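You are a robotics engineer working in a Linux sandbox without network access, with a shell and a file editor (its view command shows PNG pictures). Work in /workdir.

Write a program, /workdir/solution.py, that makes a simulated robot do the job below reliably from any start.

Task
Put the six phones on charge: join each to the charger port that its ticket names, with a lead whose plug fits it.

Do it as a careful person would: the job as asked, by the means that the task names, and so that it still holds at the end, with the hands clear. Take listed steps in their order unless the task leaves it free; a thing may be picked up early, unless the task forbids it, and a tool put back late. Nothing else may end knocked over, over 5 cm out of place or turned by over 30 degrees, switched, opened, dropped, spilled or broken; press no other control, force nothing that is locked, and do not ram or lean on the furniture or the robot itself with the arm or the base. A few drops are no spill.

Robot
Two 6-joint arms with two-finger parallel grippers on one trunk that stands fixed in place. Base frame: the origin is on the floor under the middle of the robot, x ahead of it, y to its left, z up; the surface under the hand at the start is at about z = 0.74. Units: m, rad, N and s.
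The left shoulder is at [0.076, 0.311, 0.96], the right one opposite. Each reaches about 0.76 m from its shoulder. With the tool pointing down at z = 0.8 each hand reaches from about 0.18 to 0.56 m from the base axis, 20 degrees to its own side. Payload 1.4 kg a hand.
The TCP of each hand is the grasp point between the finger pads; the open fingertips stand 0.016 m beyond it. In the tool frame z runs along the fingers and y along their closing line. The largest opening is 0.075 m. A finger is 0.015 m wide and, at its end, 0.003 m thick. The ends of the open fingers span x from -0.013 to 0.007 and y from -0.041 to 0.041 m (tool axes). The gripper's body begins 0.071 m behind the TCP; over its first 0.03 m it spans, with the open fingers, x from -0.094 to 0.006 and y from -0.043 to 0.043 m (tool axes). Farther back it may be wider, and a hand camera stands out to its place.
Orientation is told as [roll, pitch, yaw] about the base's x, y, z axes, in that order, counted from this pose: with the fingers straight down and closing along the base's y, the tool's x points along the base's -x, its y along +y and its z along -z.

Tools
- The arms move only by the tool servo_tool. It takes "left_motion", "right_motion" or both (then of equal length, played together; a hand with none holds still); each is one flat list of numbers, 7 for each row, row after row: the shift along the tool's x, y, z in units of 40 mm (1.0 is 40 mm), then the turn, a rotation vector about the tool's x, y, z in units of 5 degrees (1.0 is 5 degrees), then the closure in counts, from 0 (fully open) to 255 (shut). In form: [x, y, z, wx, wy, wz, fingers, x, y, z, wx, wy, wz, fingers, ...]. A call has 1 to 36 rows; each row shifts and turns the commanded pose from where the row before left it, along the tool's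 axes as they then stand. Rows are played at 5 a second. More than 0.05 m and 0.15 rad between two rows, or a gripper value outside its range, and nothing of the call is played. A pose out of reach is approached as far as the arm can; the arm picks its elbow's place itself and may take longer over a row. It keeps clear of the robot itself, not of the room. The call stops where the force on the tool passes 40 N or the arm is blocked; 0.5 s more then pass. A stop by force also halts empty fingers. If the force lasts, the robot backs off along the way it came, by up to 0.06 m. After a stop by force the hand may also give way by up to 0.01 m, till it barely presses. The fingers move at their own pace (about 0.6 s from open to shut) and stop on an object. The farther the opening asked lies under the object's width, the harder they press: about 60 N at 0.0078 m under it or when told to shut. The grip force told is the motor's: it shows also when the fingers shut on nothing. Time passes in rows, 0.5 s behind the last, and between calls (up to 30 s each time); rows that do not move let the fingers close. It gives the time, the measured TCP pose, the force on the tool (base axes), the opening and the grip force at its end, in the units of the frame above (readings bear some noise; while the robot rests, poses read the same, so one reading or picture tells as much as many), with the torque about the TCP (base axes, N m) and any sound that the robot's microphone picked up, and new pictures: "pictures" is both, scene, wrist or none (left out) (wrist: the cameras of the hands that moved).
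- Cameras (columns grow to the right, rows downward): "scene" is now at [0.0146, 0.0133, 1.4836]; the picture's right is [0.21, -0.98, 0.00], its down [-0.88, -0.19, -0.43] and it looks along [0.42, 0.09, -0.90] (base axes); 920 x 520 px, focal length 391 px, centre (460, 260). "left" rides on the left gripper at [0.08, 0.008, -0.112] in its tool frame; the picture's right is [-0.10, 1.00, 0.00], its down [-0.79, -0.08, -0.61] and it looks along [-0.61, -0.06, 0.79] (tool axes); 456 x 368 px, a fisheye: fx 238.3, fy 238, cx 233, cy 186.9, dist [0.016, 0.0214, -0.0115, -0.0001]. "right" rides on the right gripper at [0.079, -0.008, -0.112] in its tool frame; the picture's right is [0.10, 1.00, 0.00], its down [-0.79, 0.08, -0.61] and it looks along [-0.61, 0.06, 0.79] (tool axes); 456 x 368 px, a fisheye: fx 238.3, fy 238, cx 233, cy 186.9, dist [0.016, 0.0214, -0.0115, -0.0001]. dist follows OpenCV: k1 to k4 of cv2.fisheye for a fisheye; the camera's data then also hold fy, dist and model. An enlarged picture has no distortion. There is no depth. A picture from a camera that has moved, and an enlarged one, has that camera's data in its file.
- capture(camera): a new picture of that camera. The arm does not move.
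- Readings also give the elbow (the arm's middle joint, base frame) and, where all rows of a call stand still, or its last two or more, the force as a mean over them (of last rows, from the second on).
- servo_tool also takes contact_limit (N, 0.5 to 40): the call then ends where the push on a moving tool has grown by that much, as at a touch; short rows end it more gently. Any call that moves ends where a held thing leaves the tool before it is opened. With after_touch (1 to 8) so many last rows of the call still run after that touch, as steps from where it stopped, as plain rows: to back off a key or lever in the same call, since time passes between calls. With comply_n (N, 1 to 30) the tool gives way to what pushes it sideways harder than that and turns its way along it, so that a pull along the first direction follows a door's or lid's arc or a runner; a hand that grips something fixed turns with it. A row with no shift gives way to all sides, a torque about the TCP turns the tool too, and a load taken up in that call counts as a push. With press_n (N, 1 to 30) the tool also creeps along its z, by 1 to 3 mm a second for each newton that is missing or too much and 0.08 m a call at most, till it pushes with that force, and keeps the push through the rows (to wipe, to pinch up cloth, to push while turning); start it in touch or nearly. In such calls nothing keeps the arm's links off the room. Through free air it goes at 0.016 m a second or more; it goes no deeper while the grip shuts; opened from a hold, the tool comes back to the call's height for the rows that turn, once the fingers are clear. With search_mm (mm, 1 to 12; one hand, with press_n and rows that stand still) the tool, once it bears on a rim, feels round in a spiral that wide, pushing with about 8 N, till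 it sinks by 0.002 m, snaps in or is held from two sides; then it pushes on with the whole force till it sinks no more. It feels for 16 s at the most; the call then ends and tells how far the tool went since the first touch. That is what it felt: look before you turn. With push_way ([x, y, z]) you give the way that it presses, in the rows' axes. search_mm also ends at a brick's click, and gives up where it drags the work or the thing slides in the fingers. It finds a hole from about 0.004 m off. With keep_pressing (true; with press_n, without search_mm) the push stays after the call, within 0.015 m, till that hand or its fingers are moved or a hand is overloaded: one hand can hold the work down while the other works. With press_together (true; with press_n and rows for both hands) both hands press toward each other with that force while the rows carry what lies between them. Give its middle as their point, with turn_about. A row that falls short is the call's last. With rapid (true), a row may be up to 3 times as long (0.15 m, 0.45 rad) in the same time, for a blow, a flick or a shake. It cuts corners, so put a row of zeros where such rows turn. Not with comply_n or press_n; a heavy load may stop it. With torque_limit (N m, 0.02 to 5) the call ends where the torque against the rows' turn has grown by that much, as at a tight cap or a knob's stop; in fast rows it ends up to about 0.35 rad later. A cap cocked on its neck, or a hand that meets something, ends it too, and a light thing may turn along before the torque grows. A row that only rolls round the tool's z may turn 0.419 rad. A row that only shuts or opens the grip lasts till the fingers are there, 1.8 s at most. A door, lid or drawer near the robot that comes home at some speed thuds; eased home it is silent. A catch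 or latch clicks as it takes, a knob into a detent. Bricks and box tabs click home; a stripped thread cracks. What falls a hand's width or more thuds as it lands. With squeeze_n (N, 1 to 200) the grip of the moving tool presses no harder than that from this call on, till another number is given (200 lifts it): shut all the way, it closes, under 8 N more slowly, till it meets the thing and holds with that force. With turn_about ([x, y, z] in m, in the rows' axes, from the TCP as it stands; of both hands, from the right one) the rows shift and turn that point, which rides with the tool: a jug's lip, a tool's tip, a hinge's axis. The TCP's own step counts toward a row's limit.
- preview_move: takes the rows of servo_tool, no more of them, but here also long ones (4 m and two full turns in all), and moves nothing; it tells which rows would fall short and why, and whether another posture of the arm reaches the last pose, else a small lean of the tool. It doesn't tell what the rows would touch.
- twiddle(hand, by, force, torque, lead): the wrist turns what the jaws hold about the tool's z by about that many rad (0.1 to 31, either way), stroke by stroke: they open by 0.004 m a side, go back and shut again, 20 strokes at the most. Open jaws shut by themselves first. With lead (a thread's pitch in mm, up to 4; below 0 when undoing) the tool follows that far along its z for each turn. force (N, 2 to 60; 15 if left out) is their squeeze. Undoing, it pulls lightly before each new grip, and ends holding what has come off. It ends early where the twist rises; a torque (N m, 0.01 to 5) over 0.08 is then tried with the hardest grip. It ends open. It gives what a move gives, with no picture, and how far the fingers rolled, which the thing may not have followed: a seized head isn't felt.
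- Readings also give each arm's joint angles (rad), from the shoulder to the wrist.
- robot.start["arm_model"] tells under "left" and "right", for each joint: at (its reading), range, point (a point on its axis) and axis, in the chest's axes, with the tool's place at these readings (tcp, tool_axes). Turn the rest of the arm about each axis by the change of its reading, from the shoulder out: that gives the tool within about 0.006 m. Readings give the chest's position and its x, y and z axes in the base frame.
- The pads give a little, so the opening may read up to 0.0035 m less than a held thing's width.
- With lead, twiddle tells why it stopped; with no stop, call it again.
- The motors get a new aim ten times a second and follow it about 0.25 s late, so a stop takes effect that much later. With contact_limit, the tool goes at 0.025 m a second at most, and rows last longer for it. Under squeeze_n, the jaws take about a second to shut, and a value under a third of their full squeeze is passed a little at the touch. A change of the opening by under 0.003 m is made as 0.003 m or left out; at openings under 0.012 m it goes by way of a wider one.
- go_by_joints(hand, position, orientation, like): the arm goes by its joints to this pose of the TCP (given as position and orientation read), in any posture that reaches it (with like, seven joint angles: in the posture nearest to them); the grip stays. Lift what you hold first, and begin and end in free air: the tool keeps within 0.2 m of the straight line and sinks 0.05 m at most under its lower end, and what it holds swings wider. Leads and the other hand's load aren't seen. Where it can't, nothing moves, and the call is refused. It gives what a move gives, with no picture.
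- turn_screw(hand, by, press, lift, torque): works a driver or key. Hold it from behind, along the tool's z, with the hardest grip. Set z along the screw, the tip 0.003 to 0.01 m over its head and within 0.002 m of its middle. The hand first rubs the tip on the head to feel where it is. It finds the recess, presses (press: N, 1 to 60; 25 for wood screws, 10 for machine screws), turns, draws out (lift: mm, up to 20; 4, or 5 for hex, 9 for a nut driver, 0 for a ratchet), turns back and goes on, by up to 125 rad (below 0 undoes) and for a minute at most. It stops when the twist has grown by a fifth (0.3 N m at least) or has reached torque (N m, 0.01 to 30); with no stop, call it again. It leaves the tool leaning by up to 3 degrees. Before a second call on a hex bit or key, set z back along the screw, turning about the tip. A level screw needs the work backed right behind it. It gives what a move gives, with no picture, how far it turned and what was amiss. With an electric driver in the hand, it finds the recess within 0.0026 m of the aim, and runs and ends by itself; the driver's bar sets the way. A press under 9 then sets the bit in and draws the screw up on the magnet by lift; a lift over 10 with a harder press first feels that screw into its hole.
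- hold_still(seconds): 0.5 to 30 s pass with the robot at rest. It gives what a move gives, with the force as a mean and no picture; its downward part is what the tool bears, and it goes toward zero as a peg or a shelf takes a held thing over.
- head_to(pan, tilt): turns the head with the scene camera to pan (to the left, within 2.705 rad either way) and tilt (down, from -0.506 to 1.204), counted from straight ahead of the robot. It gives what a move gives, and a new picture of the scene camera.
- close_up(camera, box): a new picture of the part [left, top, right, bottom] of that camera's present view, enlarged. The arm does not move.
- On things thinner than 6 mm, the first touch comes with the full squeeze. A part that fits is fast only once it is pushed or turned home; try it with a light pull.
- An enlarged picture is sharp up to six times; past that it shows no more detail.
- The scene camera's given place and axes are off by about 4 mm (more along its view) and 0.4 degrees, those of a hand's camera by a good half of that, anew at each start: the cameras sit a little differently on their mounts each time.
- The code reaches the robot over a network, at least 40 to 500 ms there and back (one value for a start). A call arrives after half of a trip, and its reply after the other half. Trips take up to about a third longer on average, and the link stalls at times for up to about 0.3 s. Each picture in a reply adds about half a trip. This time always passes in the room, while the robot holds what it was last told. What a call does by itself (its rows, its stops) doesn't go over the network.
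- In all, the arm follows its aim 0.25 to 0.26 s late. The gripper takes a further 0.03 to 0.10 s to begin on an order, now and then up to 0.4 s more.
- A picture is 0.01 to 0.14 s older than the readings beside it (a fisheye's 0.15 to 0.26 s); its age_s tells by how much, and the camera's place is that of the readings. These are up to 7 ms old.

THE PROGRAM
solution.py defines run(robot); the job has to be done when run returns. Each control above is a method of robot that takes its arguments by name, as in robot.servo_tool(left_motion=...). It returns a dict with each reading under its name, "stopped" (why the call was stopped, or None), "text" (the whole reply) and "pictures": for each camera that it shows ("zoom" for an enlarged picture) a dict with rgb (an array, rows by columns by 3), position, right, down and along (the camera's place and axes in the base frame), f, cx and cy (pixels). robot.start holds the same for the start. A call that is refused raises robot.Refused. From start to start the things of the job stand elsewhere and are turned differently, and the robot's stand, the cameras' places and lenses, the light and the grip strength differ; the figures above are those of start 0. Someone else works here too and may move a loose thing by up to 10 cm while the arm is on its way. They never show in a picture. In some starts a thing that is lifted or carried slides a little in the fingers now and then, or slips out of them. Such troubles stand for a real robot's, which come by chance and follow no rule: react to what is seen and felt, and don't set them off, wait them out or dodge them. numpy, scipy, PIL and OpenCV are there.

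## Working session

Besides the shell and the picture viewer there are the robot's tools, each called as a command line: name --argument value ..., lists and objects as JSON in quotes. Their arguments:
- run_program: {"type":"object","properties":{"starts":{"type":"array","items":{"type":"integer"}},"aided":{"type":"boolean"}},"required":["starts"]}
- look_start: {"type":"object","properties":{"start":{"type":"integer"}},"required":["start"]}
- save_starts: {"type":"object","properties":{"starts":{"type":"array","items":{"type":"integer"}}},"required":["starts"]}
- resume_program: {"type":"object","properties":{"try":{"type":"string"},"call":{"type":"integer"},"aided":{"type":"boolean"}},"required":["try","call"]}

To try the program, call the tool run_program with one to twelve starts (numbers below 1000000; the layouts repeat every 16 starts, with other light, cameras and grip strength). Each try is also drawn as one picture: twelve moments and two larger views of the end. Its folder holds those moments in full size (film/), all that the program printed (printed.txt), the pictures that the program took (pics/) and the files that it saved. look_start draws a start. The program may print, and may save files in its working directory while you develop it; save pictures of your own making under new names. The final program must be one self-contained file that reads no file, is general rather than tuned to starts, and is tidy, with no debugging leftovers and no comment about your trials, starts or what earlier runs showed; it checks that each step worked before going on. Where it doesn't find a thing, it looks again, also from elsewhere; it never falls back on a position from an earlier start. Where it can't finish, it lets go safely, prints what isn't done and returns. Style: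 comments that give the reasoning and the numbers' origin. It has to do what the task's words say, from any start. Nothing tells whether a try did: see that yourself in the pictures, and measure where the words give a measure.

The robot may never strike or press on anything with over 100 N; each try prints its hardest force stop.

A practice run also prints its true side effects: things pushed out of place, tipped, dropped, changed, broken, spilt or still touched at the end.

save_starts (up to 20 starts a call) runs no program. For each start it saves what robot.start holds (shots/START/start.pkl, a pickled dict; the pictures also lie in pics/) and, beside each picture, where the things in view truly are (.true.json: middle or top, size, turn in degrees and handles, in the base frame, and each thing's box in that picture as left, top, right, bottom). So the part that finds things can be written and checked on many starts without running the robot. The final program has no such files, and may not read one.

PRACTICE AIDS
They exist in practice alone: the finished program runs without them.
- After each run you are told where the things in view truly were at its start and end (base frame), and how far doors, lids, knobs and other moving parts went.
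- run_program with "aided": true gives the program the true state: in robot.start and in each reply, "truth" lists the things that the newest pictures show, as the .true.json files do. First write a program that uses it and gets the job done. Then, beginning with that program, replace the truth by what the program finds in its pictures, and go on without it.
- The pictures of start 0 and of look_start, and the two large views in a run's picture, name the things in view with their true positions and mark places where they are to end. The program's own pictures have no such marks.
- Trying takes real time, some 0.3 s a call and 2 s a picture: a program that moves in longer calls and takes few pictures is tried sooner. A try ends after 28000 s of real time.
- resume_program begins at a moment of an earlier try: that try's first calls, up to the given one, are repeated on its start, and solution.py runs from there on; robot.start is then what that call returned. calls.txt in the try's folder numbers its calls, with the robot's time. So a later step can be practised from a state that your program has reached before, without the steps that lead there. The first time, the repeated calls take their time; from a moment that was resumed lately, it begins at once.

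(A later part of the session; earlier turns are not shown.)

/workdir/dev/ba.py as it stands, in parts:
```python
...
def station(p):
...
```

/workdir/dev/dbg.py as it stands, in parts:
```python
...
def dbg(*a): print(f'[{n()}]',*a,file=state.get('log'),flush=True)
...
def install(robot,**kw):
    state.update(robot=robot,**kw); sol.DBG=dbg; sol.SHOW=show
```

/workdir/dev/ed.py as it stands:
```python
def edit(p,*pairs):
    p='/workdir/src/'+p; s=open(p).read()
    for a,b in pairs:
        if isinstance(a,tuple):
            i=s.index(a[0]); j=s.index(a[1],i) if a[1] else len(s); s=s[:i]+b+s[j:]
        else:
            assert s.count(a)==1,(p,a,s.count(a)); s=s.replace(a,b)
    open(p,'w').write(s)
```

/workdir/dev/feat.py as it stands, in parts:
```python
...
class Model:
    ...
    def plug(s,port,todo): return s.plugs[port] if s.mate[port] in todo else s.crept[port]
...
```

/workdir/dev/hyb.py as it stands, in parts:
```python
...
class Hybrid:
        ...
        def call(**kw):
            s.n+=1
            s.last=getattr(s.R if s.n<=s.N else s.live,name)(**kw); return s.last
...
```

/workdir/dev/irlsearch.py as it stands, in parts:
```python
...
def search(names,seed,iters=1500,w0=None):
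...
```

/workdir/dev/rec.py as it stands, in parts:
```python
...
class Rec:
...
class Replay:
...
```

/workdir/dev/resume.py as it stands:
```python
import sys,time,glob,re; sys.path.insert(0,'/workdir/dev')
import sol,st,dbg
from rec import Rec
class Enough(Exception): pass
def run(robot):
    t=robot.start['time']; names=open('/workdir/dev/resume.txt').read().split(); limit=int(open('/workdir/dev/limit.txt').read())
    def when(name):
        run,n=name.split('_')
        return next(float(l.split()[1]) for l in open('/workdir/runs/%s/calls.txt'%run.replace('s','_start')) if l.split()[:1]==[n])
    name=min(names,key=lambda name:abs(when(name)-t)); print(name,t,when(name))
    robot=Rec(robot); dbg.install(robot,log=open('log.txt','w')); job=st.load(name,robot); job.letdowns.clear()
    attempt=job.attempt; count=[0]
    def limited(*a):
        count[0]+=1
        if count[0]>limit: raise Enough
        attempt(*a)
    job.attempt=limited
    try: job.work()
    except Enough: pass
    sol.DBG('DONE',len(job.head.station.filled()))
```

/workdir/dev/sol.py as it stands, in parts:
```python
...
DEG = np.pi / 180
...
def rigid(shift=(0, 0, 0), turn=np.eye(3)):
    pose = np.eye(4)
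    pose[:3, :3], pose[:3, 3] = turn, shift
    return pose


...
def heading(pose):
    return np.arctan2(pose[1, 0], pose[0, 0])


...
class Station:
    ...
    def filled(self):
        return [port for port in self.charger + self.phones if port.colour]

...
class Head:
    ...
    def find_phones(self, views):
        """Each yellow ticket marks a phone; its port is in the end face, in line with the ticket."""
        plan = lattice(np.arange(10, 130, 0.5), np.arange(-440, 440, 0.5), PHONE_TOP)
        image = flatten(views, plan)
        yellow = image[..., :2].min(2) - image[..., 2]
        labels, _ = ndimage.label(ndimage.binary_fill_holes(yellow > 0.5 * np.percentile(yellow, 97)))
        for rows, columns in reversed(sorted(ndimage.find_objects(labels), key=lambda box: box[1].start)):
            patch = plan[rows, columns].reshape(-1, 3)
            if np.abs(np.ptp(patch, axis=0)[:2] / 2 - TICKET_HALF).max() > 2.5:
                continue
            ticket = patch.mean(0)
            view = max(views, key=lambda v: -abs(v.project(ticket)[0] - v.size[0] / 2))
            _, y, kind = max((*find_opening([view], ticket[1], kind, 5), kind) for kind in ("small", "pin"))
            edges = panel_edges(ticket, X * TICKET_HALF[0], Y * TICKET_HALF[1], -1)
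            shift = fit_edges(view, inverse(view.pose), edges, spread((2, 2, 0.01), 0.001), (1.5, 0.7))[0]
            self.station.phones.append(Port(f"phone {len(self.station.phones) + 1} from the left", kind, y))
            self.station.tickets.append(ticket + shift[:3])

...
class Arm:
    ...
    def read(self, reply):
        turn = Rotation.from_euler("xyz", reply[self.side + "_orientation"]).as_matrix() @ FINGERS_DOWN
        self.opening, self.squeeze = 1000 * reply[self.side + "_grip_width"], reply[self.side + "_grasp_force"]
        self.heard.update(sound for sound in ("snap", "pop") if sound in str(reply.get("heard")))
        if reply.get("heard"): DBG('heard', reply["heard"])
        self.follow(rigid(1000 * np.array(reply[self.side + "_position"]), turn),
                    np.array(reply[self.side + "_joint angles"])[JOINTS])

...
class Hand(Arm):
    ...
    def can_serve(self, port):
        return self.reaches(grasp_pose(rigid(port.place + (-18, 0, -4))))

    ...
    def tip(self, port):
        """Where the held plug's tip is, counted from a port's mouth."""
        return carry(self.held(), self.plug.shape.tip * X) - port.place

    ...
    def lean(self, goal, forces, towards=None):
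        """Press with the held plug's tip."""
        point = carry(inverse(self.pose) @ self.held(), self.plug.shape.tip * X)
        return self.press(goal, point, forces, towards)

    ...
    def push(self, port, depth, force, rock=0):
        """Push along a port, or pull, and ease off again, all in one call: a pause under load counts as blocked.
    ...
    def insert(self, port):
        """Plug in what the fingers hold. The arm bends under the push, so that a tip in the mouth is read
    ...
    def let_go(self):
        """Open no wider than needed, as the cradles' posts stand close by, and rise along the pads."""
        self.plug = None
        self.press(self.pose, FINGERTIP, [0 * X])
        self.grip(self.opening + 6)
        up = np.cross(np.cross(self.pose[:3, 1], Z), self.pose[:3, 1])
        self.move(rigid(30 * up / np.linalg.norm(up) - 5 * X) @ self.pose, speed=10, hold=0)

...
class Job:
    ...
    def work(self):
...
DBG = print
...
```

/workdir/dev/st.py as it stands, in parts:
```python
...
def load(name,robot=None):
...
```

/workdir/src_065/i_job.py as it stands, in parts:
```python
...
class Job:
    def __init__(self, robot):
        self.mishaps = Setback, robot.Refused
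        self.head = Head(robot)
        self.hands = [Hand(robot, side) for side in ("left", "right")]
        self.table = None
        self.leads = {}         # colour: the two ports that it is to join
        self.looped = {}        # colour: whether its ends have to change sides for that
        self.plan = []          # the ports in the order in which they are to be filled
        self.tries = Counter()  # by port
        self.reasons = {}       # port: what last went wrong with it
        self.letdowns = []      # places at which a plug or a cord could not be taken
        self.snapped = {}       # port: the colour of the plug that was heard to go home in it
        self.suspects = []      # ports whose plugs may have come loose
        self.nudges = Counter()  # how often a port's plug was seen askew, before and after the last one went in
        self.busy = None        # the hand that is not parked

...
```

View /workdir/v/a.png

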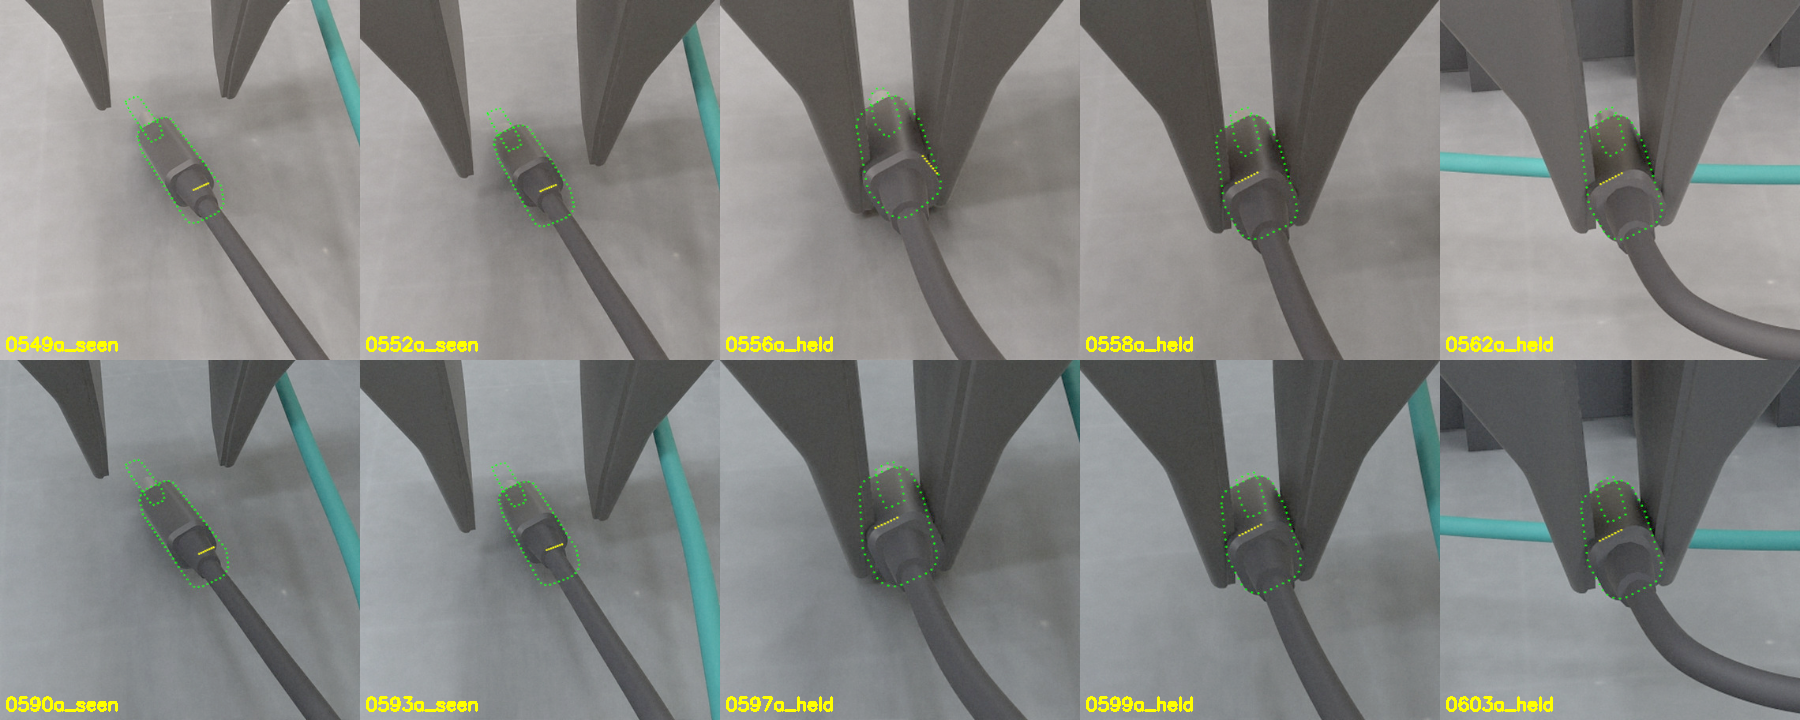

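```bash
cd /workdir && cat dev/st.py; python3 dev/dump.py sol runs/069_start382 && ls dev/states | grep 069s382 | tr '\n' ' '; grep -n "def insert" -A26 src/g_hand.py | cut -c1-160
```

```text
"""Load a saved job state into the current module."""
import sys,pickle; sys.path.insert(0,'/workdir/dev')
import sol, numpy as np
def load(name,robot=None):
    class U(pickle.Unpickler):
        def find_class(s,m,n): return super().find_class('sol' if m.startswith('old') else m,n)
        def persistent_load(s,i): return robot if i=='robot' else None
    job=U(open(f'/workdir/dev/states/{name}.pkl','rb')).load()
    if not hasattr(job,'looped'): job.looped={c:ends[0].place[1]>0 for c,ends in job.leads.items()}
    job.__dict__.setdefault('nudges',sol.Counter()); job.__dict__.setdefault('plan',[]); job.mishaps=(sol.Setback,getattr(robot,'Refused',sol.Setback))
    for h in job.hands: h.__dict__.setdefault('leaning',1)
    return job
def seen(name):
    """The job with the table as the next look showed it."""
    import rec
    run,n=name.split('_'); R=rec.Replay('/workdir/runs/'+run.replace('s','_start')); R.n=int(n)
    job=load(name,R); job.look(); job.check_ports(); return job
069s382 15 582
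069s382_139.pkl 069s382_181.pkl 069s382_207.pkl 069s382_223.pkl 069s382_257.pkl 069s382_298.pkl 069s382_333.pkl 069s382_367.pkl 069s382_408.pkl 069s382_43.pkl 069s382_449.pkl 069s382_485.pkl 069s382_501.pkl 069s382_539.pkl 069s382_578.pkl 069s382_98.pkl 069s382_devs.pkl 069s382_faces.pkl 069s382_steps.pkl 387:    def insert(self, port):
388-        """Plug in what the fingers hold. The arm bends under the push, so that a tip in the mouth is read
389-        a little above it; each further attempt rubs a wider band, and up to another height."""
390-        usual = {"wide": 0.5, "small": 0.7, "pin": 1.5}[port.kind]
391-        for attempt, top in enumerate(usual + np.array([0, 1.3, -0.5])):
392-            self.present(port)
393-            self.move(self.at_port(port, -35, 0, 15), self.at_port(port, -12, 0, 0))
394-            self.sight(port, 230)
395-            self.move(self.at_port(port, -4, 1.5 * self.sign, -2.5), speed=6)
396-            seen = self.sight(port, 70)
397-            DBG('before', self.tip(port))
398-            self.move(self.at_port(port, -1, 0, -3), hold=0)
399-            self.scrub(port, 2.5 + 0.4 * attempt, top)
400-            if self.drive_home(port, (0, 3, 5, 7)):
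401-                port.colour = self.plug.colour
402-                self.let_go()
403-                return
404-            self.back_out(port)
405-            if not seen and port in self.station.phones:  # a phone that rides on its cradle's posts is shoved back in
406-                DBG('NOTE shove')
407-                self.move(self.at_port(port, -20, 8, 7), speed=8)
408-                self.lean(self.at_port(port, 0, 8, 7), np.outer((1, 2, 3, 4, 5, 5, 3, 0), X))
409-                self.move(self.at_port(port, -20, 8, 7), speed=8)
410-        raise Setback(f"the {self.plug} does not go into {port.name}")
411-
412-    def put_down(self, places, turns=(0, -30, 30), run_up=0):
413-        """Lay the held plug on the mat, at the first place and with the first turn that are within reach.
```

```bash
cd /workdir && cat > /tmp/e.py <<'EOF'
import sys; sys.path.insert(0,'dev')
from ed import edit
edit('g_hand.py',("""                port.colour = self.plug.colour
                self.let_go()
                return
""","""                port.colour = self.plug.colour
                height = self.tip(port)[2]
                if height > 5:  # the rocking has levered the phone up, where it would stay on its cradle's posts
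                    self.lean(rigid(-height * Z) @ self.pose, np.outer((5, 5, 5, 5, 2, 0), X))
                    DBG('NOTE lowered', self.tip(port))
                self.let_go()
                return
"""))
EOF
python3 /tmp/e.py && python3 dev/build.py && cat > dev/resume2.py <<'EOF'
"""Resume in the middle of a step: dev/resume2.txt holds STATE CALL LIMIT; the record is replayed from the state to the call."""
import sys; sys.path.insert(0,'/workdir/dev')
import sol,st,dbg,rec
class Enough(Exception): pass
def run(robot):
    name,until,limit=open('/workdir/dev/resume2.txt').read().split(); until,limit=int(until),int(limit)
    run,n=name.split('_'); past=rec.Replay('/workdir/runs/'+run.replace('s','_start')); past.n=int(n); live=rec.Rec(robot)
    class Both:
        Refused=robot.Refused
        @property
        def n(s): return past.n+live.n
        @property
        def last(s): return live.last if live.n else past.last
        def __getattr__(s,k): return getattr(past if past.n<until else live,k)
    both=Both(); dbg.install(both,log=open('log.txt','w')); job=st.load(name,both)
    attempt=job.attempt; count=[0]
    def limited(*a):
        count[0]+=1
        if count[0]>limit: raise Enough
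        attempt(*a)
    job.attempt=limited
    try: job.work()
    except Enough: pass
    sol.DBG('DONE',len(job.head.station.filled()))
EOF
echo "069s382_539 572 2" > dev/resume2.txt; cp dev/resume2.py solution.py
```

```text
(no output)
```

resume_program --try "069_start382" --call 572

```text
start 382: the program ran to its end; ended at 825 s after 11 calls; force stops 0; side effects: none; picture: runs/070_start382/film.png
truly, at the start (base frame, m): white lead middle [0.277, -0.007, 0.742]; white wide plug middle [0.417, 0.018, 0.744], turned -88.0 degrees; white small plug middle [0.42, -0.024, 0.744], turned -88.0 degrees; black lead middle [0.276, 0.271, 0.743]; black wide plug middle [0.409, 0.336, 0.744], turned -76.0 degrees; black pin plug middle [0.415, 0.294, 0.744], turned -70.0 degrees; yellow lead middle [0.328, -0.378, 0.742]; yellow wide plug middle [0.428, -0.276, 0.744], turned -53.0 degrees; yellow small plug middle [0.454, -0.309, 0.744], turned -53.0 degrees; teal lead middle [0.31, 0.264, 0.743]; teal wide plug middle [0.435, 0.197, 0.744], turned -123.0 degrees; teal small plug middle [0.411, 0.162, 0.744], turned -128.0 degrees; pink lead middle [0.361, 0.067, 0.742]; pink wide plug middle [0.5, 0.038, 0.744], turned -110.0 degrees; pink small plug middle [0.486, -0.002, 0.744], turned -110.0 degrees; brown lead middle [0.312, -0.179, 0.742]
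truly, at the end (base frame, m): white lead middle [0.406, -0.02, 0.751]; white wide plug middle [0.53, 0.105, 0.772], turned -90.0 degrees; white small plug middle [0.531, -0.146, 0.772], turned -90.0 degrees; black lead middle [0.455, 0.137, 0.764]; black wide plug middle [0.53, 0.003, 0.772], turned -91.0 degrees; black pin plug middle [0.535, 0.271, 0.772], turned -90.0 degrees; yellow lead middle [0.399, -0.129, 0.753]; yellow wide plug middle [0.531, -0.031, 0.772], turned -90.0 degrees; yellow small plug middle [0.531, -0.234, 0.772], turned -90.0 degrees; teal lead middle [0.464, 0.192, 0.764]; teal wide plug middle [0.53, 0.071, 0.772], turned -90.0 degrees; teal small plug middle [0.531, 0.359, 0.772], turned -88.0 degrees; pink lead middle [0.424, 0.064, 0.751]; pink wide plug middle [0.53, -0.065, 0.772], turned -91.0 degrees; pink small plug middle [0.531, 0.185, 0.772], turned -90.0 degrees; brown lead middle [0.431, -0.141, 0.753]
```

```bash
cd /workdir && grep -v "] at " runs/070_start382/log.txt | tail -4 | cut -c1-150; for s in 401 377 398 393; do echo == $s; grep "MOVE\|SETBACK\|NOTE\|stopped" runs/069_start$s/log.txt | awk '/SETBACK|NOTE|stopped/{if(p)print p; p=""; print; next}{p=$0}' | sed 's/ from the left//; s/ plug//; s/the commanded pose.*//' | cut -c1-140; done
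```

```text
[572] pushed 24.0 7 [22.3   0.65  8.13]
[572] RESULT black pin plug rock 7 [22.3   0.65  8.13] True
[573] NOTE lowered [20.54  0.58 -0.35]
[583] DONE 12
== 401
[426] MOVE black wide [-113.  268.] 66 charger port 4 ['l'] q1.13 land 0 slide 35 room -2  
[426] NOTE tow left [-188.  180.] [-17. -42.] -14 
[433] NOTE tow grip 3.0 8.9
[442] MOVE black wide [-123.  229.] 65 charger port 4 ['l'] q1.00 land 0 slide 35 room -2  
[442] NOTE tow left [-139.  195.] [-34. -72.] 0 
[449] NOTE tow grip 2.5 2.1
[450] stopped: stopped in row 4 (left hand): the held thing left the tool; 
[451] SETBACK the arm was stopped
[467] NOTE again right (array([-122.,  233.]), 66, 0.9) (array([-125.,  235.]), 67, 1.18)
[467] MOVE black wide [-125.  235.] 67 charger port 4 ['l'] q1.18 land 0 slide 35 room -2  
[482] SETBACK a cord is caught on the black wide
[498] NOTE again right (array([-116.,  231.]), 70, 0.75) (array([-118.,  238.]), 73, 0.85)
[507] NOTE again left (array([-116.,  231.]), 70, 0.75) (array([-118.,  238.]), 73, 0.85) (array([-47., 226.]), 180, 0.81)
[507] MOVE black wide [-118.  238.] 73 charger port 4 ['l'] q0.85 land 0 slide 35 room -2  
[507] NOTE tow left [-179.  150.] [-36. -27.] -1 
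[514] NOTE tow grip 2.0 0.0
[515] SETBACK the fingers did not close on one cord
[531] NOTE again right (array([-123.,  210.]), 36, 0.88) (array([-120.,  206.]), 41, 0.87)
[540] NOTE again left (array([-123.,  210.]), 36, 0.88) (array([-120.,  206.]), 41, 0.87) (array([-122.,  210.]), 36, 0.88)
[540] MOVE black wide [-122.  210.] 36 charger port 4 ['l'] q0.88 land 12 slide 9 room -1  
[540] NOTE tow left [-191.  148.] [ -3. -80.] 4 
[547] NOTE tow grip 2.8 5.3
[556] MOVE black wide [-120.  226.] 64 charger port 4 ['l'] q1.23 land 0 slide 34 room -2  
[573] SETBACK the black wide sits badly in the fingers
[584] MOVE black pin [-130.  123.] 33 phone 2 ['l', 'r'] q1.18 land 3 slide 24 room 6  
[593] NOTE propped 4.5
[595] SETBACK the fingers closed on something else than the black pin
[603] MOVE black pin [-126.  126.] 40 phone 2 ['l', 'r'] q1.09 land 0 slide 23 room 7  
[603] NOTE tow right [-185.   85.] [-37. -25.] 6 
[610] NOTE tow grip 2.0 0.1
[611] SETBACK the fingers did not close on one cord
[654] MOVE black wide [-127.   94.] -32 charger port 4 ['l'] q1.31 land 0 slide 17 room 7  
[654] NOTE tow left [-149.  108.] [-38.  24.] 20 DANGLE
[661] stopped: stopped in row 1 (left hand): the held thing left the tool; 
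[661] NOTE tow grip 2.9 5.0
== 377
[197] MOVE white small [-13. -69.] 60 phone 4 ['r'] q1.49 land 0 slide 0 room -17  HOLD5/-12
[197] NOTE tow right [ -40. -113.] [-74. -31.] 16 
[204] NOTE tow grip 3.1 5.5
[213] MOVE brown wide [ -14. -108.] -64 charger port 3 ['l', 'r'] q1.43 land 0 slide 0 room -19  HOLD5/12
[213] NOTE tow right [-33. -70.] [-45.   6.] 17 
[214] SETBACK out of reach
[221] MOVE brown wide [ -14. -108.] -64 charger port 3 ['l', 'r'] q1.43 land 0 slide 0 room -19  HOLD5/12
[221] NOTE tow right [-54. -46.] [-62.  51.] 15 
[228] NOTE tow grip 3.1 6.2
[503] MOVE black pin [-26. 217.] 78 phone 2 ['l'] q1.31 land 0 slide 0 room -11  HOLD5/-12
[503] NOTE tow left [-151.   79.] [-54. -59.] -15 
[510] NOTE tow grip 2.6 6.2
[519] MOVE black pin [-141.   97.] -18 phone 2 ['l', 'r'] q0.93 land -9 slide 23 room 7  
[531] SETBACK the fingers closed on something else than the black pin
[548] NOTE again left (array([-65., 141.]), 66, 0.98) (array([-69., 135.]), 52, 1.01)
[548] MOVE black pin [-69. 135.] 52 phone 2 ['l'] q1.01 land 0 slide 8 room -1  
[554] SETBACK the black pin is not where it was seen
[570] NOTE again left (array([-129.,   93.]), -33, 0.93) (array([-69., 135.]), 51, 0.89)
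[579] NOTE again right (array([-129.,   93.]), -33, 0.93) (array([-69., 135.]), 51, 0.89) (array([-62., 148.]), 76, 1.49)
[579] MOVE black pin [-62. 148.] 76 phone 2 ['l'] q1.49 land 0 slide 27 room -2  
[579] NOTE tow left [-75. 124.] [-15. -43.] 7 
[586] stopped: stopped in row 1 (left hand): the force on the tool passed its limit at 40 N (the readings are from after the stop); 
[586] NOTE tow grip 2.0 0.1
[587] SETBACK the fingers did not close on one cord
[594] MOVE black pin [-67. 156.] 92 phone 2 ['l'] q1.11 land -24 slide 37 room 7  HOLD0/-14
[626] stopped: stopped in row 9 (left hand): the arm was blocked; 
[627] stopped: stopped in row 9 (left hand): the arm was blocked; 
[628] stopped: stopped in row 10 (left hand): the arm was blocked; 
[648] stopped: stopped in row 10 (left hand): the arm was blocked; 
[649] stopped: stopped in row 10 (left hand): the arm was blocked; 
[650] stopped: stopped in row 9 (left hand): the arm was blocked; 
[663] stopped: stopped in row 11 (left hand): the arm was blocked; 
== 398
[203] MOVE white wide [-126.   -5.] 12 charger port 1 ['l', 'r'] q1.34 land -15 slide 33 room 7  
[222] SETBACK a cord is caught on the white wide
[229] MOVE white wide [-129.   -3.] 12 charger port 1 ['l', 'r'] q1.19 land -15 slide 32 room 7  
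[229] NOTE tow right [-154.   -8.] [-36. -27.] 19 
[236] stopped: stopped in row 2 (right hand): the held thing left the tool; 
[236] NOTE tow grip 0.2 31.4
[237] SETBACK the fingers did not close on one cord
[244] MOVE white wide [-128.   -0.] 16 charger port 1 ['l', 'r'] q1.24 land -12 slide 32 room 7  
[263] SETBACK a cord is caught on the white wide
[270] MOVE white wide [-130.   -1.] 15 charger port 1 ['l', 'r'] q1.10 land 0 slide 33 room -2  
[270] NOTE tow right [-166.  -12.] [-31. -33.] 18 
[277] NOTE tow grip 2.9 5.9
[584] MOVE black pin [-89. 234.] 110 phone 2 ['l'] q1.12 land 12 slide 0 room 7  HOLD0/-14
[611] stopped: stopped in row 12 (left hand): the arm was blocked; 
[612] stopped: stopped in row 12 (left hand): the arm was blocked; 
[613] stopped: stopped in row 11 (left hand): the arm was blocked; 
== 393
[198] MOVE white small [-13. -68.] 61 phone 4 ['r'] q1.48 land 0 slide 0 room -18  HOLD5/-12
[198] NOTE tow right [ -38. -113.] [-73. -33.] 16 
[205] stopped: stopped in row 2 (right hand): the held thing left the tool; 
[205] NOTE tow grip 2.9 9.8
[214] MOVE brown wide [ -13. -108.] -65 charger port 3 ['l', 'r'] q1.44 land 0 slide 0 room -20  HOLD5/12
[214] NOTE tow left [-33. -66.] [-44.   7.] 17 
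[221] NOTE tow grip 2.6 6.2
[495] MOVE black pin [-29. 222.] 77 phone 2 ['l'] q1.37 land 0 slide 0 room 7  HOLD5/-12
[510] SETBACK a cord is caught on the black pin
[517] MOVE black pin [-27. 223.] 76 phone 2 ['l'] q1.24 land 0 slide 0 room 7  HOLD5/-12
[517] NOTE tow left [-41. 195.] [-43. -12.] 19 
[524] NOTE tow grip 2.9 3.8
```

```bash
cd /workdir && awk -F'[][]' '$2>=594 && $2<=666' runs/069_start377/log.txt | grep -v "] at \|locate\|stopped\|strange" | cut -c1-150; python3 - <<'EOF'
import cv2,numpy as np,glob
rows=[]
for d,lo,hi in (('069_start377',594,666),):
    fs=[f for f in sorted(glob.glob(f'runs/{d}/ov/*')) if lo<=int(f.split('/')[-1][:4])<=hi and ('held' in f or 'seen' in f)]
    fs=fs[-7:]
    for g in ('069_start372','069_start384','069_start375'):
        n=[int(l[1:l.index(']')]) for l in open(f'runs/{g}/log.txt') if 'RESULT black pin' in l][0]
        fs.append([f for f in sorted(glob.glob(f'runs/{g}/ov/*held*')) if int(f.split('/')[-1][:4])<n][-1])
    ims=[]
    for f in fs:
        i=cv2.imread(f); i=(255*(i/255)**.6).astype(np.uint8); i=cv2.resize(i,(360,360)); cv2.putText(i,f.split('/')[1][-3:]+' '+f.split('/')[-1][:-4],(5,350),0,.6,(0,255,255),2); ims.append(i)
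    ims+=[ims[0]*0]*(10-len(ims)); rows=[np.hstack(ims[:5]),np.hstack(ims[5:])]
cv2.imwrite('v/a.png',np.vstack(rows))
EOF
```

```text
[594] plan k 3.2 kept 3.2
[594] MOVE black pin plug [-67. 156.] 92 phone 2 from the left ['l'] q1.11 land -24 slide 37 room 7  HOLD0/-14
[598] see black pin plug share 0.93 [-2.53 -0.76 -0.19  1.19  0.11 -0.33] first 0.93
[600] see black pin plug share 0.91 [ 0.17  0.45 -0.32 -0.32  0.2   0.28] first 0.91
[603] see black pin plug share 0.79 [ 2.21 -2.98  1.09  0.22 -0.08 -1.66] first 0.79
[605] down [ 2.65  0.96  0.75 -0.03  0.23  0.42] z -1.8018535306109946
[606] grip 7.1000000000000005 58.1
[607] in hand share 0.76 [ 4.89 -0.04  0.98 -0.71 -5.78  1.38] first 0.76
[609] in hand share 0.75 [  0.46  -0.23  -0.36 -19.83  -2.43   0.85] first 0.73
[613] in hand share 0.74 [  0.44  -0.24  -0.41 -21.43  -2.72   0.96] first 0.72
[613] room 17.15599448614595 tilt 17.446954190742353 roll -0.06129190073601106 True
[617] before [-7.51 -0.42 -2.56]
[619] scrub 2.5 -2.6 [ 1.82  1.9  -1.06] [3.5 0.8 0. ]
[620] scrub -2.5 -2.0 [ 2.44 -2.41  0.08] [ 3.5  -0.8  -0.23]
[621] scrub 2.5 -1.4 [ 2.49  3.07 -1.4 ] [ 3.5   0.89 -0.54]
[622] scrub -2.5 -0.8 [ 2.07 -2.31 -0.84] [ 3.5  -0.81 -0.54]
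[623] scrub 2.5 -0.2 [2.78 3.4  1.99] [ 3.5   0.8  -0.54]
[624] scrub -2.5 0.4 [ 5.83 -1.11  1.94] [ 3.5  -0.84 -0.87]
[625] pushed 21.0 0 [6.94 1.85 0.92]
[626] pushed 22.0 3 [8.42 0.73 2.36]
[627] pushed 23.0 5 [9.   2.01 2.91]
[628] pushed 24.0 7 [9.47 2.02 2.83]
[628] RESULT black pin plug rock 7 [9.47 2.02 2.83] False
[629] pushed -3 3 [-4.55 -2.38 -3.96]
[633] in hand share 0.74 [-0.15 -0.05  0.05 21.3   2.34  0.92] first 0.72
[633] room 16.755605678127072 tilt 22.04243698429952 roll 0.09785669203234791 True
[637] before [-3.62 -0.32 -3.61]
[639] scrub 2.9 -2.6 [ 1.89  3.1  -1.06] [3.5 0.8 0. ]
[640] scrub -2.9 -2.0 [ 1.07 -1.18  0.69] [ 3.5  -0.8  -0.23]
[641] scrub 2.9 -1.4 [ 1.5   2.78 -0.52] [ 3.5   0.77 -0.63]
[642] scrub -2.9 -0.8 [ 1.55 -7.5  -0.38] [ 3.5  -1.06 -0.77]
[643] scrub 2.9 -0.2 [ 1.68 -0.18  0.44] [ 3.5   0.79 -0.83]
[644] scrub -2.9 0.4 [ 1.38 -4.47  0.3 ] [ 3.5  -0.37 -0.92]
[645] scrub 2.9 1.0 [1.7  2.58 0.77] [ 3.5   1.25 -0.91]
[646] scrub -2.9 1.6 [ 8.91 -1.16  6.52] [ 3.5  -0.13 -0.87]
[647] pushed 21.0 0 [9.42 1.86 0.31]
[648] pushed 22.0 3 [11.63  1.64  4.02]
[649] pushed 23.0 5 [10.66  1.51  1.87]
[650] pushed 24.0 7 [11.05  1.94  1.81]
[650] RESULT black pin plug rock 7 [11.05  1.94  1.81] False
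[651] pushed -3 3 [ 0.25 -2.95  7.36]
[655] in hand share 0.65 [ 2.8   0.05 -1.67  0.08  3.92 -0.63] first 0.64
[655] room 22.193828387811678 tilt 23.859933299932365 roll 0.0988518963156537 True
[659] before [-5.95  0.51 -3.61]
[661] scrub 3.3 -2.6 [11.16  2.95  0.53] [3.5 0.8 0. ]
[662] pushed 21.0 0 [13.16 -0.31 -0.24]
[663] heard snap
[663] pushed 22.0 3 [18.77  0.59  2.59]
[663] RESULT black pin plug rock 3 [18.77  0.59  2.59] True
```

View /workdir/v/a.png

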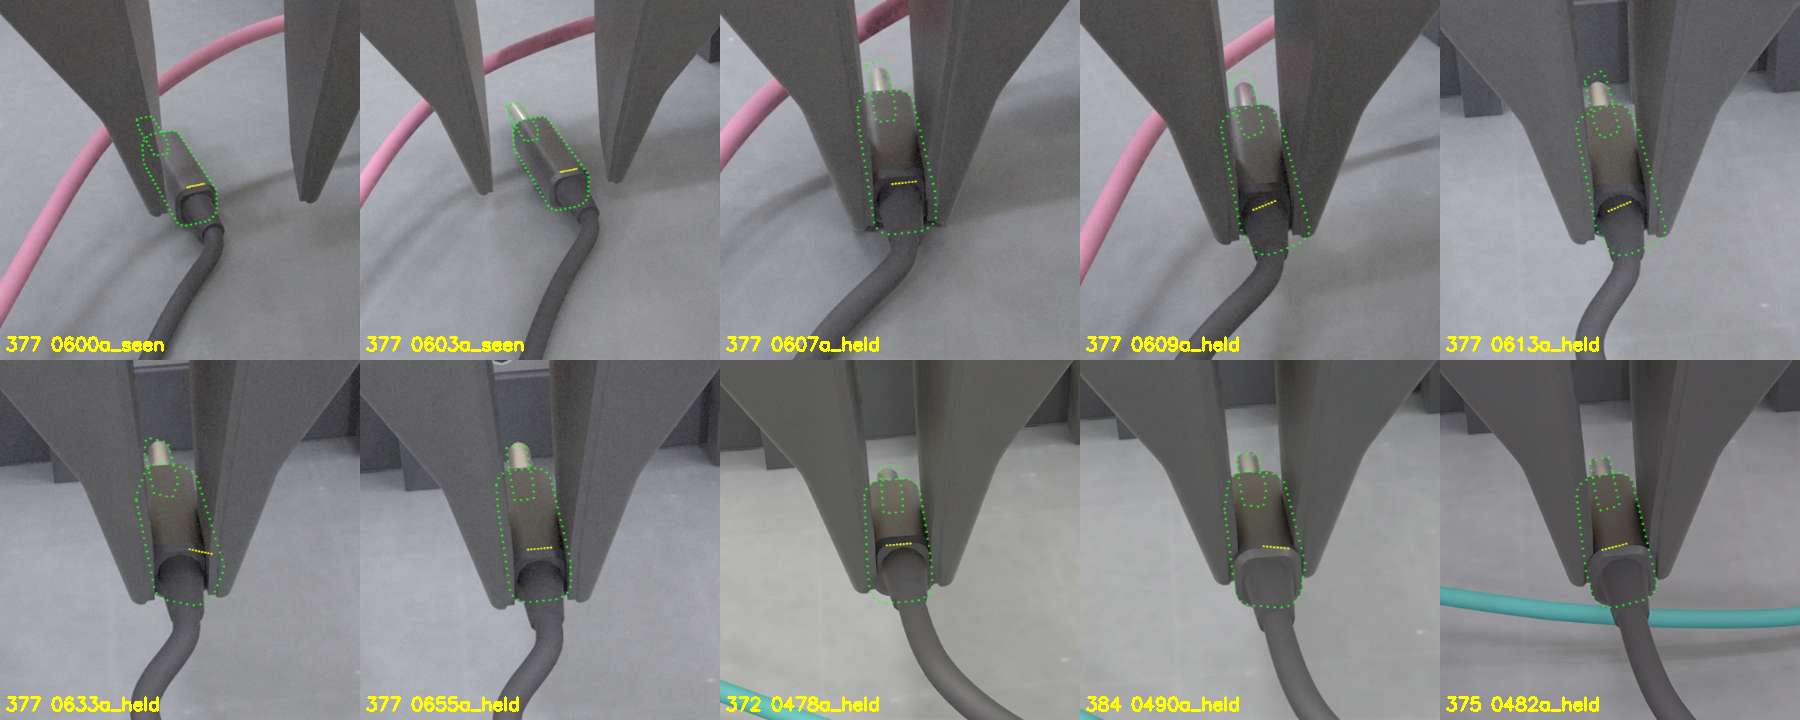

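```bash
cd /workdir && cat > dev/pins.py <<'EOF'
import glob,re,numpy as np
rows=[]
for f in sorted(glob.glob('runs/0[56]*/log.txt')):
    cur=None
    for l in open(f):
        m=re.match(r'\[(\d+)\] MOVE (\w+) (\w+) plug (.*)',l)
        if m: cur=dict(run=f[5:-8],n=m[1],colour=m[2],kind=m[3],hold=(re.search(r'HOLD\S+',l) or [''])[0],m=[],pushes=0,res=[],tilt=[]); rows.append(cur)
        if not cur: continue
        m=re.match(r'\[\d+\] in hand share (\S+) \[(.*)\] first',l)
        if m: cur['m'].append(np.r_[float(m[1]),np.array(m[2].split(),float)])
        m=re.match(r'\[\d+\] room \S+ tilt (\S+)',l)
        if m: cur['tilt'].append(float(m[1]))
        if re.match(r'\[\d+\] pushed 2',l): cur['pushes']+=1
        if 'RESULT' in l: cur['res'].append(l.split()[-1][0])
rows=[r for r in rows if r['kind']=='pin' and r['res'] and r['m'] and r['tilt']]
print(len(rows))
for r in sorted(rows,key=lambda r:-r['m'][0][1]):
    if r['m'][0][1]>2.5 or r['pushes']>2 or abs(r['tilt'][0]-30)>6: print(r['run'],r['n'],r['colour'],r['hold'],'x %.1f'%r['m'][0][1],'q %.2f'%r['m'][-1][0],'tilt %.0f'%r['tilt'][0],r['pushes'],''.join(r['res']))
EOF
python3 dev/pins.py
```

```text
147
069_start382 543 black HOLD0/-14 x 5.6 q 0.94 tilt 36 4 T
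065_start345 620 black HOLD0/-14 x 5.6 q 0.76 tilt 19 6 FFF
060_start287 504 black HOLD0/-28 x 5.0 q 0.74 tilt 19 6 FT
069_start377 594 black HOLD0/-14 x 4.9 q 0.65 tilt 17 10 FFT
065_start345 711 black  x 4.5 q 0.91 tilt 34 1 T
069_start393 533 black HOLD0/-14 x 3.7 q 0.95 tilt 24 1 T
054_start167 618 brown  x 3.2 q 0.66 tilt 28 5 FT
065_start338 250 black  x 3.2 q 0.93 tilt 29 1 T
060_start259 312 brown  x 3.1 q 0.78 tilt 30 2 T
069_start380 302 brown  x 3.1 q 0.79 tilt 31 3 T
054_start173 579 black  x 3.0 q 0.96 tilt 30 1 T
065_start345 128 brown  x 2.9 q 0.89 tilt 31 1 T
061_start329 86 brown  x 2.7 q 0.80 tilt 30 1 T
055_start190 580 black  x 2.6 q 0.87 tilt 32 1 T
061_start320 234 brown  x 2.5 q 0.83 tilt 30 1 T
069_start398 584 black HOLD0/-14 x 2.3 q 0.88 tilt 39 4 T
061_start334 520 black HOLD0/-14 x 1.9 q 0.93 tilt 37 2 T
061_start324 481 black  x 1.7 q 0.94 tilt 35 3 T
065_start350 528 black HOLD0/-14 x 1.0 q 0.94 tilt 38 2 T
055_start190 508 black HOLD0/-14 x 0.1 q 0.58 tilt 23 12 FFF
```

```bash
cd /workdir && python3 - <<'EOF'
exec(open('dev/pins.py').read().split('print(len')[0])
a=[r for r in rows if re.match(r'HOLD0/-?[12]\d',r['hold'])]; b=[r for r in rows if r not in a] if False else [r for r in rows if not re.match(r'HOLD0/-?[12]\d',r['hold'])]
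print(len(a),sum(r['pushes']>=4 for r in a),len(b),sum(r['pushes']>=4 for r in b))
EOF
for s in 398 377; do python3 dev/dump.py sol runs/069_start$s & done; wait; ls dev/states | grep "069s398_5\|069s377_5" | tr '\n' ' '; grep -n "def connect" -A32 src/i_job.py | tail -14 | cut -c1-170; grep -n "self.nudges = " src/i_job.py
```

```text
9 6 138 1
069s398 diverged at 619: servo_tool vs go_by_joints
069s398 16 619
069s377 19 673
069s377_515.pkl 069s377_535.pkl 069s377_557.pkl 069s377_590.pkl 069s398_506.pkl 069s398_542.pkl 069s398_580.pkl 241-                raise Setback(f"neither the {plug} nor its cord can be reached")
242-            side = (plug.middle[1] + port.place[1]) * (-1) ** max(tries - 4, 0)  # later on the hands take turns
243-            self.busy = max(hands, key=lambda hand: (hand.can_serve(port), hand.sign * side))
244-            self.busy.pick(taken, landing, slide, wary=tries < 15)
245-        if from_nose:
246-            turns = np.copysign(np.arange(140, 90, -10), heading(taken.pose))  # as far as the wrist goes
247-            self.busy.put_down(self.table.clear_places(plug.colour, plug.middle, plug.middle), turns, run_up=-60)
248-        elif not self.busy.can_serve(port) or plug.kind == "pin" and taken.hold[0, 3] < -3:
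249-            # It is laid out for the other hand, or for a better hold: a slim plug held by its tail tips under the push.
250-            DBG('NOTE handed over')
251-            self.busy.put_down(self.table.clear_places(plug.colour, plug.middle, port.place))
252-        else:
253-            self.busy.insert(port)
254-            self.snapped[port] = port.colour
34:        self.nudges = Counter()  # how often a port's plug was seen askew, before and after the last one went in
```

```bash
cd /workdir && cat > /tmp/e.py <<'EOF'
import sys; sys.path.insert(0,'dev')
from ed import edit
edit('i_job.py',("""        if from_nose:
            turns""","""        # A slim plug that is held by its tail or was taken askew tips under the push. Its cord may
        # swing it askew again, so that it is laid straight only once.
        askew = abs(heading(taken.hold)) > 10 * DEG and port not in self.laid_out
        ill_held = plug.kind == "pin" and (taken.hold[0, 3] < -3 or askew)
        if from_nose:
            turns"""),
("""        elif not self.busy.can_serve(port) or plug.kind == "pin" and taken.hold[0, 3] < -3:
            # It is laid out for the other hand, or for a better hold: a slim plug held by its tail tips under the push.
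            DBG('NOTE handed over')
""","""        elif ill_held or not self.busy.can_serve(port):
            DBG('NOTE handed over')
            self.laid_out.add(port)
"""),
("""        self.snapped = {} ""","""        self.laid_out = set()   # ports whose plugs have been laid out for a better hold or for the other hand
        self.snapped = {} """))
EOF
python3 /tmp/e.py && python3 dev/build.py && sed -i "s/job.__dict__.setdefault('plan',\[\]);/job.__dict__.setdefault('plan',[]); job.__dict__.setdefault('laid_out',set());/" dev/st.py && echo "069s382_539 069s398_580 069s377_590" > dev/resume.txt && echo 12 > dev/limit.txt && cp dev/resume.py solution.py
```

```text
(no output)
```

resume_program --try "069_start382" --call 539

```text
start 382: the program ran to its end; ended at 843 s after 65 calls; force stops 0; side effects: none; picture: runs/071_start382/film.png
truly, at the start (base frame, m): white lead middle [0.277, -0.007, 0.742]; white wide plug middle [0.417, 0.018, 0.744], turned -88.0 degrees; white small plug middle [0.42, -0.024, 0.744], turned -88.0 degrees; black lead middle [0.276, 0.271, 0.743]; black wide plug middle [0.409, 0.336, 0.744], turned -76.0 degrees; black pin plug middle [0.415, 0.294, 0.744], turned -70.0 degrees; yellow lead middle [0.328, -0.378, 0.742]; yellow wide plug middle [0.428, -0.276, 0.744], turned -53.0 degrees; yellow small plug middle [0.454, -0.309, 0.744], turned -53.0 degrees; teal lead middle [0.31, 0.264, 0.743]; teal wide plug middle [0.435, 0.197, 0.744], turned -123.0 degrees; teal small plug middle [0.411, 0.162, 0.744], turned -128.0 degrees; pink lead middle [0.361, 0.067, 0.742]; pink wide plug middle [0.5, 0.038, 0.744], turned -110.0 degrees; pink small plug middle [0.486, -0.002, 0.744], turned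 -110.0 degrees; brown lead middle [0.312, -0.179, 0.742]
truly, at the end (base frame, m): white lead middle [0.406, -0.02, 0.751]; white wide plug middle [0.53, 0.105, 0.772], turned -90.0 degrees; white small plug middle [0.531, -0.146, 0.772], turned -90.0 degrees; black lead middle [0.459, 0.136, 0.767]; black wide plug middle [0.53, 0.003, 0.772], turned -91.0 degrees; black pin plug middle [0.535, 0.272, 0.772], turned -91.0 degrees; yellow lead middle [0.399, -0.129, 0.753]; yellow wide plug middle [0.531, -0.031, 0.772], turned -90.0 degrees; yellow small plug middle [0.531, -0.234, 0.772], turned -90.0 degrees; teal lead middle [0.464, 0.193, 0.765]; teal wide plug middle [0.53, 0.071, 0.772], turned -90.0 degrees; teal small plug middle [0.531, 0.359, 0.772], turned -88.0 degrees; pink lead middle [0.424, 0.064, 0.751]; pink wide plug middle [0.53, -0.065, 0.772], turned -91.0 degrees; pink small plug middle [0.531, 0.185, 0.772], turned -90.0 degrees; brown lead middle [0.431, -0.141, 0.753]
069s382_539 762.7 762.7
```

resume_program --try "069_start377" --call 590

```text
start 377: the program ran to its end; ended at 990 s after 67 calls; force stops 1, the hardest at 40 N; side effects: none; picture: runs/072_start377/film.png
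truly, at the start (base frame, m): white lead middle [0.313, -0.098, 0.743]; white wide plug middle [0.433, -0.012, 0.744], turned -61.0 degrees; white small plug middle [0.448, -0.06, 0.744], turned -63.0 degrees; black lead middle [0.365, 0.314, 0.742]; black wide plug middle [0.492, 0.289, 0.744], turned -89.0 degrees; black pin plug middle [0.498, 0.247, 0.744], turned -89.0 degrees; yellow lead middle [0.369, -0.37, 0.742]; yellow wide plug middle [0.486, -0.287, 0.744], turned -63.0 degrees; yellow small plug middle [0.505, -0.325, 0.744], turned -63.0 degrees; teal lead middle [0.301, 0.261, 0.742]; teal wide plug middle [0.443, 0.248, 0.744], turned -104.0 degrees; teal small plug middle [0.434, 0.207, 0.744], turned -104.0 degrees; pink lead middle [0.345, 0.031, 0.742]; pink wide plug middle [0.454, 0.122, 0.744], turned -59.0 degrees; pink small plug middle [0.478, 0.087, 0.744], turned -59.0 degrees; brown lead middle [0.339, -0.085, 0.743]
truly, at the end (base frame, m): white lead middle [0.417, -0.045, 0.752]; white wide plug middle [0.531, 0.105, 0.772], turned -90.0 degrees; white small plug middle [0.531, -0.146, 0.772], turned -90.0 degrees; black lead middle [0.444, 0.14, 0.757]; black wide plug middle [0.531, 0.003, 0.772], turned -90.0 degrees; black pin plug middle [0.535, 0.271, 0.772], turned -90.0 degrees; yellow lead middle [0.422, -0.14, 0.755]; yellow wide plug middle [0.531, -0.031, 0.772], turned -90.0 degrees; yellow small plug middle [0.531, -0.234, 0.772], turned -90.0 degrees; teal lead middle [0.429, 0.211, 0.753]; teal wide plug middle [0.53, 0.071, 0.772], turned -90.0 degrees; teal small plug middle [0.531, 0.359, 0.772], turned -89.0 degrees; pink lead middle [0.421, 0.065, 0.752]; pink wide plug middle [0.53, -0.065, 0.772],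 turned -90.0 degrees; pink small plug middle [0.531, 0.186, 0.771], turned -90.0 degrees; brown lead middle [0.435, -0.128, 0.753]
069s377_590 889.9 889.9
```

```bash
cd /workdir && for r in 071_start382 072_start377; do grep -v "] at \|locate\|strange\|scrub" runs/$r/log.txt | cut -c1-140; echo; done
```

```text
[4] plan k 1.6 kept 1.6
[4] MOVE black pin plug [-97. 240.] 110 phone 2 from the left ['l'] q1.29 land 12 slide 0 room 7  HOLD0/-14
[8] see black pin plug share 0.81 [-0.31 -0.27 -0.59 -2.15 -0.38 -5.98] first 0.81
[10] see black pin plug share 0.61 [ 0.2   0.28 -0.58 -2.32  0.26  3.59] first 0.61
[13] see black pin plug share 0.61 [ 0.55  0.67 -0.37 -1.73  0.13 -1.19] first 0.61
[15] down [ 0.58 -1.32  1.44  0.22  0.06 -0.12] z -1.5552486879007859
[16] grip 7.4 60.3
[17] in hand share 0.68 [ 5.19 -0.5  -3.08 57.   12.16 -6.26] first 0.33
[19] in hand share 0.86 [ -0.91   0.02   0.05 -23.43   0.4   -1.03] first 0.54
[20] NOTE handed over
[31] plan k 1.2 kept 1.2
[31] MOVE black pin plug [-117.  266.] 52 phone 2 from the left ['l'] q1.36 land 0 slide 0 room 7  
[35] see black pin plug share 0.70 [-0.82 -0.01  0.38  2.72  2.63 -0.46] first 0.70
[37] see black pin plug share 0.61 [-0.05 -0.01 -0.57  0.78  3.87 -0.88] first 0.61
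[40] down [ 1.4  -0.06  1.17  0.15  0.02  0.16] z -1.6929101774150155
[41] grip 7.0 59.8
[42] in hand share 0.75 [ 2.47 -0.3   0.37 41.41 -1.55  0.85] first 0.57
[44] in hand share 0.82 [ 0.35  0.09 -0.03 42.8  -0.4   0.5 ] first 0.57
[48] in hand share 0.77 [-0.36 -0.13  0.27 28.62 -0.02  0.  ] first 0.54
[48] room 16.283926305734564 tilt 34.1853676461529 roll 0.28612668319590057 True
[52] before [-5.31  1.57 -3.05]
[55] heard snap
[55] pushed 21.0 0 [15.26 -1.37  1.07]
[55] RESULT black pin plug rock 0 [15.26 -1.37  1.07] True
[65] DONE 12

[4] plan k 3.3 kept 3.3
[4] MOVE black pin plug [-67. 156.] 92 phone 2 from the left ['l'] q1.12 land -24 slide 37 room 7  HOLD0/-14
[8] see black pin plug share 0.92 [-2.26 -0.7  -0.05  1.29  0.02 -0.3 ] first 0.92
[10] see black pin plug share 0.93 [-0.07  0.64 -0.63 -0.34 -0.05  0.28] first 0.93
[13] see black pin plug share 0.82 [ 2.51 -3.81  1.48  0.69  0.29 -2.03] first 0.82
[15] down [ 2.46 -0.18  0.86 -0.07  0.24 -0.01] z -1.829853381390155
[16] grip 7.3 30.2
[17] in hand share 0.76 [ 3.96  0.1   0.72 -0.42 -1.09 -0.94] first 0.76
[19] in hand share 0.82 [-0.04 -0.01  0.01  0.1  -0.39 -0.1 ] first 0.82
[20] NOTE handed over
[31] plan k 1.1 kept 1.1
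[31] MOVE black pin plug [-70. 207.] 59 phone 2 from the left ['l'] q1.33 land 0 slide 0 room 7  
[35] see black pin plug share 0.89 [-0.14 -0.89 -0.85 -0.09  3.69 -3.67] first 0.89
[37] see black pin plug share 1.00 [ 0.67  0.9  -0.47 -0.97  5.88  0.19] first 1.00
[40] down [ 2.02  0.7   1.13 -0.06  0.01  0.16] z -1.8946623158823002
[41] grip 7.1000000000000005 58.3
[42] in hand share 0.74 [ 0.86  0.05  0.36 -0.57 -0.14 -0.32] first 0.74
[44] in hand share 0.73 [-1.49 -0.09  0.01 46.38  0.04 -0.18] first 0.67
[48] in hand share 0.79 [ 0.07  0.04  0.01 -0.31 -2.48 -0.2 ] first 0.79
[48] room 13.337513470323774 tilt 33.466912446893836 roll -0.11422852644312917 True
[52] before [-6.16 -0.05 -2.71]
[57] heard snap
[57] pushed 21.0 0 [14.81 -0.82  3.93]
[57] RESULT black pin plug rock 0 [14.81 -0.82  3.93] True
[67] DONE 12
```

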